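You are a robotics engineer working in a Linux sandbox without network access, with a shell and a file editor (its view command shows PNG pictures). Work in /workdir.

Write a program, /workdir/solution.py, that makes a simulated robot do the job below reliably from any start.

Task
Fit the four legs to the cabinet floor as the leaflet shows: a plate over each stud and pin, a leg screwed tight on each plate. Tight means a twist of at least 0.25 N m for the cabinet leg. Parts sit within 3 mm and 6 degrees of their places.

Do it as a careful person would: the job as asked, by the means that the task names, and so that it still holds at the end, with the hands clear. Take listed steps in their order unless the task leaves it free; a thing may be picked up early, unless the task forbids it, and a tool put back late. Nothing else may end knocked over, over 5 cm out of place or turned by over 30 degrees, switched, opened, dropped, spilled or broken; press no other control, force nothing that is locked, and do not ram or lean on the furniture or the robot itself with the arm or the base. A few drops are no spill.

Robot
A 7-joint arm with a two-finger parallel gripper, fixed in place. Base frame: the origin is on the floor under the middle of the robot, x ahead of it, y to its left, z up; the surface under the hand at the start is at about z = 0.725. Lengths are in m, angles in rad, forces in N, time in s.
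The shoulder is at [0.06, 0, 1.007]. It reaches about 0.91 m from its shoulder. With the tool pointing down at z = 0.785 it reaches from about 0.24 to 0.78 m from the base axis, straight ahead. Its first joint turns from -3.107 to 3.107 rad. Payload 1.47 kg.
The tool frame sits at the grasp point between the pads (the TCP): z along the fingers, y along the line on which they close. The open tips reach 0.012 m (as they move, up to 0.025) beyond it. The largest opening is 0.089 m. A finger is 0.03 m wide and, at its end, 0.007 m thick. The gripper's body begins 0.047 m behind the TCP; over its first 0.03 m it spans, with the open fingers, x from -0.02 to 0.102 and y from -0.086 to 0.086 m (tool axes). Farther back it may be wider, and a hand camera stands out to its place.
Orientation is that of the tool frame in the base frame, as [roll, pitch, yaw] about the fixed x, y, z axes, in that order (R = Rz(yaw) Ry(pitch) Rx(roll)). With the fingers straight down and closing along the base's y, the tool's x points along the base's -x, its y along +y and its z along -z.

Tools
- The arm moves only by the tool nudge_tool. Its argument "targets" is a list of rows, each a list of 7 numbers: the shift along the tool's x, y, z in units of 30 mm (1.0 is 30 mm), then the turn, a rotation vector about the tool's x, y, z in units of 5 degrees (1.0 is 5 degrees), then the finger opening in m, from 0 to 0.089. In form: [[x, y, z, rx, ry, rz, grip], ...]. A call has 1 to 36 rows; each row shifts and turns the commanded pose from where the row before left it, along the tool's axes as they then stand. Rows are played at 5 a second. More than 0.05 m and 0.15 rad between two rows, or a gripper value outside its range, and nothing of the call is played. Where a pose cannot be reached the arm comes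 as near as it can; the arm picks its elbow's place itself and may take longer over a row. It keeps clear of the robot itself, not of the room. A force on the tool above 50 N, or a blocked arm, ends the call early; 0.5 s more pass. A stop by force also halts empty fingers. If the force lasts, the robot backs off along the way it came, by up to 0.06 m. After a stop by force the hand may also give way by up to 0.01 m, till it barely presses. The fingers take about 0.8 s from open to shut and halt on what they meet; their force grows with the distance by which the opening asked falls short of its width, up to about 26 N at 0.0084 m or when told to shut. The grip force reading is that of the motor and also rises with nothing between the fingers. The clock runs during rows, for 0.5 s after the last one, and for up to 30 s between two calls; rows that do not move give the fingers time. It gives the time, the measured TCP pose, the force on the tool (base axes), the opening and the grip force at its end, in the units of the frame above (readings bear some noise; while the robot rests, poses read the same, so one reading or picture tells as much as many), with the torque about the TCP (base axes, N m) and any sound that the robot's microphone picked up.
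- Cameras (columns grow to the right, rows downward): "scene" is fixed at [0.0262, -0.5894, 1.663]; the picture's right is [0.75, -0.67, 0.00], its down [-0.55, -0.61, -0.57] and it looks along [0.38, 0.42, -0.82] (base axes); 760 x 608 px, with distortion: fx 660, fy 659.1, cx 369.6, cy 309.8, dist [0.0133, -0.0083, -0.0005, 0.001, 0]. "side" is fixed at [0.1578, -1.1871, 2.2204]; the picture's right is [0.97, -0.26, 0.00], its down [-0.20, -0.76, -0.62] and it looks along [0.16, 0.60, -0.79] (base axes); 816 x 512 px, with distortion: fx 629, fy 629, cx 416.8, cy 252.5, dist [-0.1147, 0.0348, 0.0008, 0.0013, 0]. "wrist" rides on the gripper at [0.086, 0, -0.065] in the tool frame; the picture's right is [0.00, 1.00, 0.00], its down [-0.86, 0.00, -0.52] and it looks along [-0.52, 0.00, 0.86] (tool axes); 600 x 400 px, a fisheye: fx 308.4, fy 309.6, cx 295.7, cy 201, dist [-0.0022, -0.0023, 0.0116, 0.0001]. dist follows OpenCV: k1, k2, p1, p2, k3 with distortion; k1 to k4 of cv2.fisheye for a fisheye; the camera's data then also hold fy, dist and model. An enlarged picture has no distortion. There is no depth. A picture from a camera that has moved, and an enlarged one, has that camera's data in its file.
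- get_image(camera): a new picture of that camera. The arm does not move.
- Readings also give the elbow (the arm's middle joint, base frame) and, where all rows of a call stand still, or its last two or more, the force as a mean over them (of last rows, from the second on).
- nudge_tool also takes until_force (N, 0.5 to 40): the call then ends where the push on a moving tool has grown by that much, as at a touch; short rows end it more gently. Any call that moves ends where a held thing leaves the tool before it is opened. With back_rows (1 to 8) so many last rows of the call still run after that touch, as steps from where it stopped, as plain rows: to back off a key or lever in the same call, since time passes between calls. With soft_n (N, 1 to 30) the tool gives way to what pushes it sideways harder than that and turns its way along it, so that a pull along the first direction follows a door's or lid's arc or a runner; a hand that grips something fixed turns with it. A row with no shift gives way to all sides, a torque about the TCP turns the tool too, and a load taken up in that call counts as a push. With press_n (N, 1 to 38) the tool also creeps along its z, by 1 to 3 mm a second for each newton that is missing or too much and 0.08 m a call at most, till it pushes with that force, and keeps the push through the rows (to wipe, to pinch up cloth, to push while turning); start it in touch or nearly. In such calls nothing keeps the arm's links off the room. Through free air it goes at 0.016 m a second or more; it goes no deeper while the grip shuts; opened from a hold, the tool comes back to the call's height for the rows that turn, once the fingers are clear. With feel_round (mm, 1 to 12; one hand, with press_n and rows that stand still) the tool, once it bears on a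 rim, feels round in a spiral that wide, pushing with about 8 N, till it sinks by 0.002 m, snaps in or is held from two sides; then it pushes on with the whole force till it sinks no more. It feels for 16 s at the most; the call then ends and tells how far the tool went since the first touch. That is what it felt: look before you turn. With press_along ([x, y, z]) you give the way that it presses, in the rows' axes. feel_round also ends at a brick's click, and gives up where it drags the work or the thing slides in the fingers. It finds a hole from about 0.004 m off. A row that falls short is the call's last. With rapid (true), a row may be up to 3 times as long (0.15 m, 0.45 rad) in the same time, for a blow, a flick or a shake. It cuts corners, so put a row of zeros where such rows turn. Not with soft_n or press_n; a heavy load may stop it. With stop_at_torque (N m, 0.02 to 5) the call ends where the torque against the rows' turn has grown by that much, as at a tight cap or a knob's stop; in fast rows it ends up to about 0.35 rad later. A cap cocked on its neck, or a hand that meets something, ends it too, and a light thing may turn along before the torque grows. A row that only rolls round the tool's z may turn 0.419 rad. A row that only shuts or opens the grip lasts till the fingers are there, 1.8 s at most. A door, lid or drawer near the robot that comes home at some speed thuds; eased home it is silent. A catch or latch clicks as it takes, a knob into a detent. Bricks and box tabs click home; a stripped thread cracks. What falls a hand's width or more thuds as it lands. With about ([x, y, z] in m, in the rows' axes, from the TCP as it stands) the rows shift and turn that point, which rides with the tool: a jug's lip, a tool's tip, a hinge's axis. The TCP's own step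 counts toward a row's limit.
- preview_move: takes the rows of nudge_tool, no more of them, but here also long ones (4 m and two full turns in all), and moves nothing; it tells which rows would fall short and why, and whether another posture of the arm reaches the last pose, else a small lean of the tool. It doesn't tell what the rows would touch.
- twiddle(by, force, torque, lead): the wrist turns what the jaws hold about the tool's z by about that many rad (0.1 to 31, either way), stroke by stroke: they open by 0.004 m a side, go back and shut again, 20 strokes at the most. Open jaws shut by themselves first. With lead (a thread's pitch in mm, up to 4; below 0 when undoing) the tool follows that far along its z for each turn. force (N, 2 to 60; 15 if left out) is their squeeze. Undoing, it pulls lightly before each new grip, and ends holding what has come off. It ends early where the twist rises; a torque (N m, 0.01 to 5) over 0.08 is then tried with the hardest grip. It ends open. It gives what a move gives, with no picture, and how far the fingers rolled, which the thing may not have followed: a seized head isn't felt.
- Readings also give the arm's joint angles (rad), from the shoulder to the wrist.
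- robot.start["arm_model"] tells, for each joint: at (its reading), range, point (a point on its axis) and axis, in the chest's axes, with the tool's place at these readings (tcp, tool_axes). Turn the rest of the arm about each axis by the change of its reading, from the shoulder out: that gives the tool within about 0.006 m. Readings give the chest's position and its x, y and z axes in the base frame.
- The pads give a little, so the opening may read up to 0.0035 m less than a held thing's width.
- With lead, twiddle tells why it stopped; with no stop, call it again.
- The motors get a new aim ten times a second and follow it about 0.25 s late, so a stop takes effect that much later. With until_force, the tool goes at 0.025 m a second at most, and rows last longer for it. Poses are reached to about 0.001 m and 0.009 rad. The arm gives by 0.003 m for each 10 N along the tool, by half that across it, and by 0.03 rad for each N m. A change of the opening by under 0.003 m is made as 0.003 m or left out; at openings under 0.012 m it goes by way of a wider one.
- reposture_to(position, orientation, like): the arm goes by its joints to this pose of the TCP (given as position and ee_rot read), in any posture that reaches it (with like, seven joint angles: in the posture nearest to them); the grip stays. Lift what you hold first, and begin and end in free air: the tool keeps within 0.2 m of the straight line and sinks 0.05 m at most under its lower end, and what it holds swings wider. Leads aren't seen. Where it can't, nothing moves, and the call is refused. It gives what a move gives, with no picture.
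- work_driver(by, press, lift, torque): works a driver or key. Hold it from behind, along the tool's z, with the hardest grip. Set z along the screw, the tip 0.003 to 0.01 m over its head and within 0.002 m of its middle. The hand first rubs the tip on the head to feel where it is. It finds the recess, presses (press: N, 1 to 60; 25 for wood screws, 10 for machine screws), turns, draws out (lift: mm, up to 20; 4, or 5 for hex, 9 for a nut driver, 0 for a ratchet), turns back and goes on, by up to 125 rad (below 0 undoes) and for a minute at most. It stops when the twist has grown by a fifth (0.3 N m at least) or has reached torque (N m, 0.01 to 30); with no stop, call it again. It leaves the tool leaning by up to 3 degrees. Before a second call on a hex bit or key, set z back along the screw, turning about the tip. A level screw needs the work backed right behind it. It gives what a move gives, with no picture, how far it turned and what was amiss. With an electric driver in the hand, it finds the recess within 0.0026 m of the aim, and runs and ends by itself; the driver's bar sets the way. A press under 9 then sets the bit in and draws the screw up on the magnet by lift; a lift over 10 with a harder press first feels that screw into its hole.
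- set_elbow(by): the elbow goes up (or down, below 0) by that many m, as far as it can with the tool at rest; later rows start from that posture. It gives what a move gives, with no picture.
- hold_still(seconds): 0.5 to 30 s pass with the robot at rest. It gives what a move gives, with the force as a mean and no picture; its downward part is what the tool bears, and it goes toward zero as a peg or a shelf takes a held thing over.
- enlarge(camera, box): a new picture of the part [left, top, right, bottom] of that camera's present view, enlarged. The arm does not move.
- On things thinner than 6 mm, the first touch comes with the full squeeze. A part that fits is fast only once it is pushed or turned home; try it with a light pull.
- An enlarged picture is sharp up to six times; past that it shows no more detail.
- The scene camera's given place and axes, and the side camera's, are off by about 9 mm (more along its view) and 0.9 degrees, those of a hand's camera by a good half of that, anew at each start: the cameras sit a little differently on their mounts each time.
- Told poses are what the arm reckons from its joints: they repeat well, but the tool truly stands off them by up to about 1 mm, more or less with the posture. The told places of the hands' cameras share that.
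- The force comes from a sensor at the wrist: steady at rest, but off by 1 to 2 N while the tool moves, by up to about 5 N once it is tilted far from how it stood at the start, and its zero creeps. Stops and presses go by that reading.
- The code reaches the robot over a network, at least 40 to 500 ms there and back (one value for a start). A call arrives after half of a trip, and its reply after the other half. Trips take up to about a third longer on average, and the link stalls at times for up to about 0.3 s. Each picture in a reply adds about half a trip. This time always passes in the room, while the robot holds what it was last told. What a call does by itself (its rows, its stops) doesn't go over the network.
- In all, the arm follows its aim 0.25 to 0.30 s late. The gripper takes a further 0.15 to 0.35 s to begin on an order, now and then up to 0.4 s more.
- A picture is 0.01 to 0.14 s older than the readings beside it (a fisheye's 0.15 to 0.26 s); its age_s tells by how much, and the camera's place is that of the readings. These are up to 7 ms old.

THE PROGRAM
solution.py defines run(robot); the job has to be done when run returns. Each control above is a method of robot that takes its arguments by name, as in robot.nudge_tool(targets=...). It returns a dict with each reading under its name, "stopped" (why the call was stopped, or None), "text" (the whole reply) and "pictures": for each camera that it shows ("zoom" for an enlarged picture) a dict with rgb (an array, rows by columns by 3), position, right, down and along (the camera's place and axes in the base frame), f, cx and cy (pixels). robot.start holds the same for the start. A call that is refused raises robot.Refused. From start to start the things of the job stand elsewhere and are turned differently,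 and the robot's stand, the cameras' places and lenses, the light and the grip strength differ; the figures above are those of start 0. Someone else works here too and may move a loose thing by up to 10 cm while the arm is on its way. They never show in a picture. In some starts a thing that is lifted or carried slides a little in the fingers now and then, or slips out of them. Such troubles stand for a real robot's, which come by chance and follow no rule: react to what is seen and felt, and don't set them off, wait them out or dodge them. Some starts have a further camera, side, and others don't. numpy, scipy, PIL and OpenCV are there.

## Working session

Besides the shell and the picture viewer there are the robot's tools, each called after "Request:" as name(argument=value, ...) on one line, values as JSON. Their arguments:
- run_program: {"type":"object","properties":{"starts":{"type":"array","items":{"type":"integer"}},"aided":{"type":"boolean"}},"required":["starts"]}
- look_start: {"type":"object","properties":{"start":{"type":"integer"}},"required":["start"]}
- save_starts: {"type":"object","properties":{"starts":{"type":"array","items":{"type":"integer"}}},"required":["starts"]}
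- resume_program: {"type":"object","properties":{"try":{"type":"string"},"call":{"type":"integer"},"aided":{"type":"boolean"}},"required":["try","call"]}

Start 0 reads:
time_s: 0.0
position: [0.4834, 0.2266, 0.99]
ee_rot: [3.142, 0.0, 3.141]
wrist_force: [0.0, 0.0, 0.0]
wrist_torque: [0.0, 0.0, 0.0]
opening: 0.0889
grip_force: 0.1
joint angles: [0.367, 0.021, 0.126, 1.95, -0.002, 1.171, -2.649]
elbow: [0.1119, 0.0272, 1.2991]
chest position: [0.0001, -0.0002, 1.007]
chest axes: [[1.0, 0.0, 0.0], [0.0, 1.0, 0.0], [0.0, 0.0, 1.0]]
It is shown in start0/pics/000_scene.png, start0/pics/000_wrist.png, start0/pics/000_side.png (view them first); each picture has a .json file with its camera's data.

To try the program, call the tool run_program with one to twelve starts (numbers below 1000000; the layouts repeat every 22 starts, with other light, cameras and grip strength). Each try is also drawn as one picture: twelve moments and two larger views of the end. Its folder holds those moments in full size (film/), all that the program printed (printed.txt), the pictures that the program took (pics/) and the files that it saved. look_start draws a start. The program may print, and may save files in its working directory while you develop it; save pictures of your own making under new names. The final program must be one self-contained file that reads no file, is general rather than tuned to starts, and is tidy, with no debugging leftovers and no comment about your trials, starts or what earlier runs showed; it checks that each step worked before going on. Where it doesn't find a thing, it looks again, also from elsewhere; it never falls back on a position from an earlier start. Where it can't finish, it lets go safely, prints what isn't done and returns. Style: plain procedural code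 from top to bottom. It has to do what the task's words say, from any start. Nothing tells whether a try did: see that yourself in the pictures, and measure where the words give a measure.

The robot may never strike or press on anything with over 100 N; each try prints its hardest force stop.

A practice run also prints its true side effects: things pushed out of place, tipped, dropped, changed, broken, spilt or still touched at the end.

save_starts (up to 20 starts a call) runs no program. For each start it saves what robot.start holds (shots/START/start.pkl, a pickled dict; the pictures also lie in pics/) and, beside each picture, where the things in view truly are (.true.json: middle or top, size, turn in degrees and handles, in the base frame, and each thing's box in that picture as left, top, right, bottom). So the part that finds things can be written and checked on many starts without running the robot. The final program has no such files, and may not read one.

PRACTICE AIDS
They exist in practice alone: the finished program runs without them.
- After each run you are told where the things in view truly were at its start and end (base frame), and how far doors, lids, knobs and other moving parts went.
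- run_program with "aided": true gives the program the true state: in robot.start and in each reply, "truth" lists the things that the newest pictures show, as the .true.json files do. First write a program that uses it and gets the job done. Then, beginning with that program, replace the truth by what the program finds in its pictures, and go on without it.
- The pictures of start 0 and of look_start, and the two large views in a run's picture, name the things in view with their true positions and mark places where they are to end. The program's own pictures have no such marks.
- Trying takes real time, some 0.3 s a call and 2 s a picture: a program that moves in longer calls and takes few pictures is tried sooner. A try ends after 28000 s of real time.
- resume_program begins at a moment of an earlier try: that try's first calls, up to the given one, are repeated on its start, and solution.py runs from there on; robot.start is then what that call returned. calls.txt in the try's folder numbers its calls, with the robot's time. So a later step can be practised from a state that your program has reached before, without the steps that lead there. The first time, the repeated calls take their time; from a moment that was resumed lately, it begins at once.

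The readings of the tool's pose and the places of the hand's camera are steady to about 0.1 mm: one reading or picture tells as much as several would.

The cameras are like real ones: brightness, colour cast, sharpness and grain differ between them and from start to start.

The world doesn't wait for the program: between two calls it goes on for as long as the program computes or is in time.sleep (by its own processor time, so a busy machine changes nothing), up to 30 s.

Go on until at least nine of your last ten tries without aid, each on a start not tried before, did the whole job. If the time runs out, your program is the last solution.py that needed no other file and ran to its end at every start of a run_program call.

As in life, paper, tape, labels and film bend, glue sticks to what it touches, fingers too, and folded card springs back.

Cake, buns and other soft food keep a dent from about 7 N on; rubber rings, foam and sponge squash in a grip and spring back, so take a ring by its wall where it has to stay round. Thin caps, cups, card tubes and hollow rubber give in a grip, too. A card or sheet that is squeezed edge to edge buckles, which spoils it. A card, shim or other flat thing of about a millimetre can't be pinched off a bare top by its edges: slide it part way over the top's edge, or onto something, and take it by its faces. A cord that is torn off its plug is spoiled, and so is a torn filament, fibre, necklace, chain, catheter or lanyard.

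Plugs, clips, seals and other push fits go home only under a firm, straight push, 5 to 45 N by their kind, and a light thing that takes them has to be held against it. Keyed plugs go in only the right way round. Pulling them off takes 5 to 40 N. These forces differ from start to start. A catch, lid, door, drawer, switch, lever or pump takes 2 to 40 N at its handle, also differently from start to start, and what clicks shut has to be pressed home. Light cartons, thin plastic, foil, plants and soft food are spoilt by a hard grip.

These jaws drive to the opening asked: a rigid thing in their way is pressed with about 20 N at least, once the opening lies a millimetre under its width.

```bash
cd /workdir; ls -laR . | head -50; for f in start0/pics/*.json; do echo $f; cat $f; echo; done; nproc; free -g; python3 -c "import cv2, numpy, scipy; print(cv2.__version__, numpy.__version__, scipy.__version__)"
```

```text
.:
total 16
drwxr-xr-x  4 agent agent 4096 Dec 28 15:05 .
drwxr-xr-x 22 root  root  4096 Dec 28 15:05 ..
drwxr-xr-x  2 agent agent 4096 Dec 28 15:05 pics
drwxr-xr-x  3 agent agent 4096 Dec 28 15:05 start0

./pics:
total 8
drwxr-xr-x 2 agent agent 4096 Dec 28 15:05 .
drwxr-xr-x 4 agent agent 4096 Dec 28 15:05 ..

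./start0:
total 12
drwxr-xr-x 3 agent agent 4096 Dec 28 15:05 .
drwxr-xr-x 4 agent agent 4096 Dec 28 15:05 ..
drwxr-xr-x 2 agent agent 4096 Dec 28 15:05 pics

./start0/pics:
total 1624
drwxr-xr-x 2 agent agent   4096 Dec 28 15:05 .
drwxr-xr-x 3 agent agent   4096 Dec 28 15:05 ..
-rw-r--r-- 1 agent agent    276 Jan  1  1970 000_scene.json
-rw-r--r-- 1 agent agent 696408 Jan  1  1970 000_scene.png
-rw-r--r-- 1 agent agent    276 Jan  1  1970 000_side.json
-rw-r--r-- 1 agent agent 586868 Jan  1  1970 000_side.png
-rw-r--r-- 1 agent agent    271 Jan  1  1970 000_wrist.json
-rw-r--r-- 1 agent agent 350065 Jan  1  1970 000_wrist.png
start0/pics/000_scene.json
{"position": [0.0262, -0.5894, 1.663], "right": [0.7453, -0.6667, 0.0], "down": [-0.5496, -0.6144, -0.5661], "along": [0.3774, 0.4219, -0.8244], "f": 660.0, "cx": 369.6, "cy": 309.8, "fy": 659.1, "dist": [0.0133, -0.0083, -0.0005, 0.001, 0], "model": "radial", "age_s": 0.053}
start0/pics/000_side.json
{"position": [0.1578, -1.1871, 2.2204], "right": [0.9667, -0.2558, 0.0], "down": [-0.201, -0.7596, -0.6185], "along": [0.1582, 0.5979, -0.7858], "f": 629.0, "cx": 416.8, "cy": 252.5, "fy": 629.0, "dist": [-0.1147, 0.0348, 0.0008, 0.0013, 0], "model": "radial", "age_s": 0.036}
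start0/pics/000_wrist.json
{"position": [0.3972, 0.226, 1.0551], "right": [0.0001, 1.0, 0.0003], "down": [0.8549, -0.0002, 0.5188], "along": [0.5188, 0.0002, -0.8549], "f": 308.4, "cx": 295.7, "cy": 201.0, "fy": 309.6, "dist": [-0.0022, -0.0023, 0.0116, 0.0001], "model": "fisheye", "age_s": 0.224}
2
               total        used        free      shared  buff/cache   available
Mem:               3           0           3           0           0           3
Swap:              0           0           0
4.12.0 2.3.5 1.16.1
```

View /workdir/start0/pics/000_scene.png

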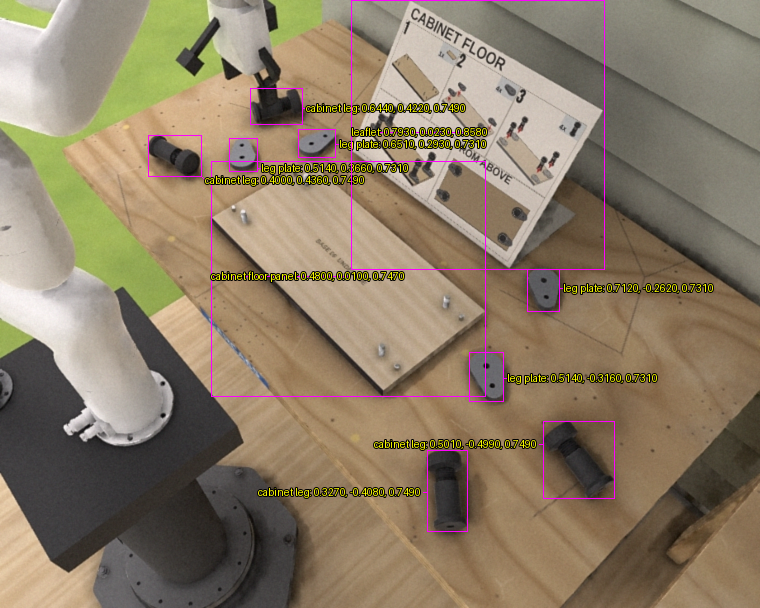

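View /workdir/start0/pics/000_wrist.png

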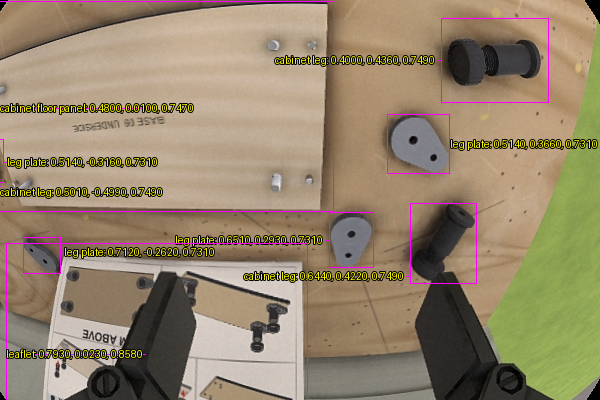

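View /workdir/start0/pics/000_side.png

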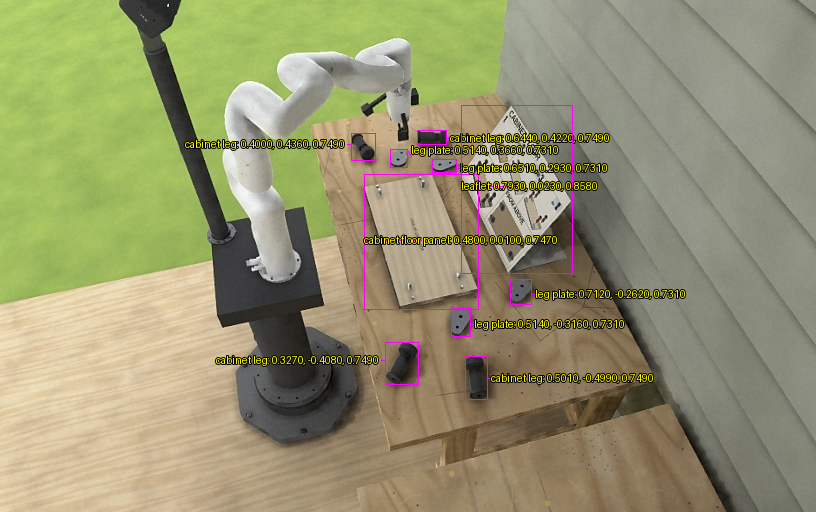

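Request:
save_starts(starts=[0,1,2,3,4,5,6,7,8,9,10,11,12,13,14,15,16,17,18,19])

```text
shots/0: start.pkl, pics/000_scene.true.json, pics/000_wrist.true.json, pics/000_side.true.json
shots/1: start.pkl, pics/000_scene.true.json, pics/000_wrist.true.json, pics/000_side.true.json
shots/2: start.pkl, pics/000_scene.true.json, pics/000_wrist.true.json, pics/000_side.true.json
shots/3: start.pkl, pics/000_scene.true.json, pics/000_wrist.true.json, pics/000_side.true.json
shots/4: start.pkl, pics/000_scene.true.json, pics/000_wrist.true.json, pics/000_side.true.json
shots/5: start.pkl, pics/000_scene.true.json, pics/000_wrist.true.json, pics/000_side.true.json
shots/6: start.pkl, pics/000_scene.true.json, pics/000_wrist.true.json, pics/000_side.true.json
shots/7: start.pkl, pics/000_scene.true.json, pics/000_wrist.true.json, pics/000_side.true.json
shots/8: start.pkl, pics/000_scene.true.json, pics/000_wrist.true.json, pics/000_side.true.json
shots/9: start.pkl, pics/000_scene.true.json, pics/000_wrist.true.json, pics/000_side.true.json
shots/10: start.pkl, pics/000_scene.true.json, pics/000_wrist.true.json, pics/000_side.true.json
shots/11: start.pkl, pics/000_scene.true.json, pics/000_wrist.true.json, pics/000_side.true.json
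shots/12: start.pkl, pics/000_scene.true.json, pics/000_wrist.true.json, pics/000_side.true.json
shots/13: start.pkl, pics/000_scene.true.json, pics/000_wrist.true.json, pics/000_side.true.json
shots/14: start.pkl, pics/000_scene.true.json, pics/000_wrist.true.json, pics/000_side.true.json
shots/15: start.pkl, pics/000_scene.true.json, pics/000_wrist.true.json, pics/000_side.true.json
shots/16: start.pkl, pics/000_scene.true.json, pics/000_wrist.true.json, pics/000_side.true.json
shots/17: start.pkl, pics/000_scene.true.json, pics/000_wrist.true.json, pics/000_side.true.json
shots/18: start.pkl, pics/000_scene.true.json, pics/000_wrist.true.json, pics/000_side.true.json
shots/19: start.pkl, pics/000_scene.true.json, pics/000_wrist.true.json, pics/000_side.true.json
```

```bash
cd /workdir; ls -R . | head -60
```

```text
.:
pics
shots
start0

./pics:

./shots:
0
1
10
11
12
13
14
15
16
17
18
19
2
3
4
5
6
7
8
9

./shots/0:
pics
start.pkl

./shots/0/pics:
000_scene.json
000_scene.png
000_scene.true.json
000_side.json
000_side.png
000_side.true.json
000_wrist.json
000_wrist.png
000_wrist.true.json

./shots/1:
pics
start.pkl

./shots/1/pics:
000_scene.json
000_scene.png
000_scene.true.json
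000_side.json
000_side.png
000_side.true.json
000_wrist.json
000_wrist.png
000_wrist.true.json

./shots/10:
```

```bash
cd /workdir; cat shots/0/pics/000_scene.true.json; echo; python3 -c "
import pickle
d=pickle.load(open('shots/0/start.pkl','rb'))
for k,v in d.items():
    if k=='pictures':
        for c,p in v.items(): print(c,{a:(b if a!='rgb' else b.shape) for a,b in p.items()})
    else: print(k,':',v)
"
```

```text
{"time_s": 0.0, "things": [{"name": "cabinet floor panel", "centre": [0.48, 0.01, 0.747], "size": [0.48, 0.23, 0.045], "yaw": -90.0, "tilt": 0, "foot_top_z": [0.725, 0.77], "box": [211, 161, 485, 396]}, {"name": "leg plate", "centre": [0.651, 0.293, 0.731], "size": [0.085, 0.054, 0.012], "yaw": -1.0, "tilt": 0, "foot_top_z": [0.725, 0.737], "box": [298, 129, 335, 157]}, {"name": "leg plate", "centre": [0.514, 0.366, 0.731], "size": [0.085, 0.054, 0.012], "yaw": 56.0, "tilt": 0, "foot_top_z": [0.725, 0.737], "box": [229, 138, 257, 171]}, {"name": "leg plate", "centre": [0.514, -0.316, 0.731], "size": [0.085, 0.054, 0.012], "yaw": -122.0, "tilt": 0, "foot_top_z": [0.725, 0.737], "box": [469, 352, 503, 401]}, {"name": "leg plate", "centre": [0.712, -0.262, 0.731], "size": [0.085, 0.054, 0.012], "yaw": -133.0, "tilt": 0, "foot_top_z": [0.725, 0.737], "box": [527, 269, 559, 311]}, {"name": "cabinet leg", "centre": [0.4, 0.436, 0.749], "size": [0.05, 0.05, 0.1], "yaw": 103.0, "tilt": 88, "foot_top_z": [0.722, 0.776], "box": [148, 135, 201, 176]}, {"name": "cabinet leg", "centre": [0.327, -0.408, 0.749], "size": [0.05, 0.05, 0.1], "yaw": -129.0, "tilt": 88, "foot_top_z": [0.722, 0.776], "box": [427, 450, 467, 531]}, {"name": "cabinet leg", "centre": [0.501, -0.499, 0.749], "size": [0.05, 0.05, 0.1], "yaw": -101.0, "tilt": 88, "foot_top_z": [0.722, 0.776], "box":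 [543, 421, 614, 498]}, {"name": "cabinet leg", "centre": [0.644, 0.422, 0.749], "size": [0.05, 0.05, 0.1], "yaw": 162.0, "tilt": 88, "foot_top_z": [0.722, 0.776], "box": [250, 88, 302, 124]}, {"name": "leaflet", "centre": [0.793, 0.023, 0.858], "size": [0.42, 0.193, 0.265], "yaw": -88.0, "tilt": 0, "foot_top_z": [0.725, 0.99], "box": [351, 0, 604, 269]}]}
stopped : None
text : time_s: 0.0
position: [0.4834, 0.2266, 0.99]
ee_rot: [3.142, 0.0, 3.141]
wrist_force: [0.0, 0.0, 0.0]
wrist_torque: [0.0, 0.0, 0.0]
opening: 0.0889
grip_force: 0.1
joint angles: [0.367, 0.021, 0.126, 1.95, -0.002, 1.171, -2.649]
elbow: [0.1119, 0.0272, 1.2991]
chest position: [0.0001, -0.0002, 1.007]
chest axes: [[1.0, 0.0, 0.0], [0.0, 1.0, 0.0], [0.0, 0.0, 1.0]]
time_s : 0.0
position : [0.4834, 0.2266, 0.99]
ee_rot : [3.142, 0.0, 3.141]
wrist_force : [0.0, 0.0, 0.0]
wrist_torque : [0.0, 0.0, 0.0]
opening : 0.0889
grip_force : 0.1
joint angles : [0.367, 0.021, 0.126, 1.95, -0.002, 1.171, -2.649]
elbow : [0.1119, 0.0272, 1.2991]
chest position : [0.0001, -0.0002, 1.007]
chest axes : [[1.0, 0.0, 0.0], [0.0, 1.0, 0.0], [0.0, 0.0, 1.0]]
scene {'position': array([ 0.0262, -0.5894,  1.663 ]), 'right': array([ 0.7453, -0.6667,  0.    ]), 'down': array([-0.5496, -0.6144, -0.5661]), 'along': array([ 0.3774,  0.4219, -0.8244]), 'f': 660.0, 'cx': 369.6, 'cy': 309.8, 'fy': 659.1, 'dist': array([ 0.0133, -0.0083, -0.0005,  0.001 ,  0.    ]), 'model': 'radial', 'age_s': 0.053, 'rgb': (608, 760, 3)}
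wrist {'position': array([0.3972, 0.226 , 1.0551]), 'right': array([1.e-04, 1.e+00, 3.e-04]), 'down': array([ 8.549e-01, -2.000e-04,  5.188e-01]), 'along': array([ 5.188e-01,  2.000e-04, -8.549e-01]), 'f': 308.4, 'cx': 295.7, 'cy': 201.0, 'fy': 309.6, 'dist': array([-0.0022, -0.0023,  0.0116,  0.0001]), 'model': 'fisheye', 'age_s': 0.224, 'rgb': (400, 600, 3)}
side {'position': array([ 0.1578, -1.1871,  2.2204]), 'right': array([ 0.9667, -0.2558,  0.    ]), 'down': array([-0.201 , -0.7596, -0.6185]), 'along': array([ 0.1582,  0.5979, -0.7858]), 'f': 629.0, 'cx': 416.8, 'cy': 252.5, 'fy': 629.0, 'dist': array([-0.1147,  0.0348,  0.0008,  0.0013,  0.    ]), 'model': 'radial', 'age_s': 0.036, 'rgb': (512, 816, 3)}
arm_model : {'at': [0.36704, 0.02094, 0.12514, 1.94971, -0.00262, 1.17112, -2.64871], 'range': [[-3.05433, 3.05433], [-2.02458, 2.05949], [-3.05433, 3.05433], [-0.05236, 3.15905], [-3.05433, 3.05433], [-1.65806, 3.10669], [-3.05433, 3.05433]], 'point': [[0.06, 0.0, 0.0], [0.06, 0.0, 0.0], [0.0657, 0.0022, 0.2929], [0.112, 0.027, 0.2918], [0.4165, 0.1905, 0.2299], [0.4165, 0.1905, 0.2299], [0.4835, 0.2265, 0.1329]], 'axis': [[0.0, 0.0, 1.0], [-0.3589, 0.9334, 0.0], [0.0196, 0.0075, 0.9998], [-0.4726, 0.8813, 0.0026], [0.8113, 0.4362, -0.3892], [-0.4735, 0.8808, 0.0002], [-0.0002, 0.0002, -1.0]], 'slides': [False, False, False, False, False, False, False], 'tcp': [0.4834, 0.2265, -0.0169], 'tool_axes': [[-1.0, -0.0003, 0.0002], [-0.0003, 1.0, 0.0002], [-0.0002, 0.0002, -1.0]]}
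```

```bash
cd /workdir; mkdir -p view; python3 -c "
import cv2,numpy as np
for g in range(0,20,6):
    ims=[cv2.imread(f'shots/{i}/pics/000_scene.png') for i in range(g,min(g+6,20))]
    print([i.shape for i in ims])
    ims=[cv2.resize(i,(660,528)) for i in ims]
    while len(ims)<6: ims.append(ims[0]*0)
    cv2.imwrite(f'view/scene_{g}.png',np.vstack([np.hstack(ims[:3]),np.hstack(ims[3:])]))
"
```

```text
[(608, 760, 3), (608, 760, 3), (608, 760, 3), (608, 760, 3), (608, 760, 3), (608, 760, 3)]
[(608, 760, 3), (608, 760, 3), (608, 760, 3), (608, 760, 3), (608, 760, 3), (608, 760, 3)]
[(608, 760, 3), (608, 760, 3), (608, 760, 3), (608, 760, 3), (608, 760, 3), (608, 760, 3)]
[(608, 760, 3), (608, 760, 3)]
```

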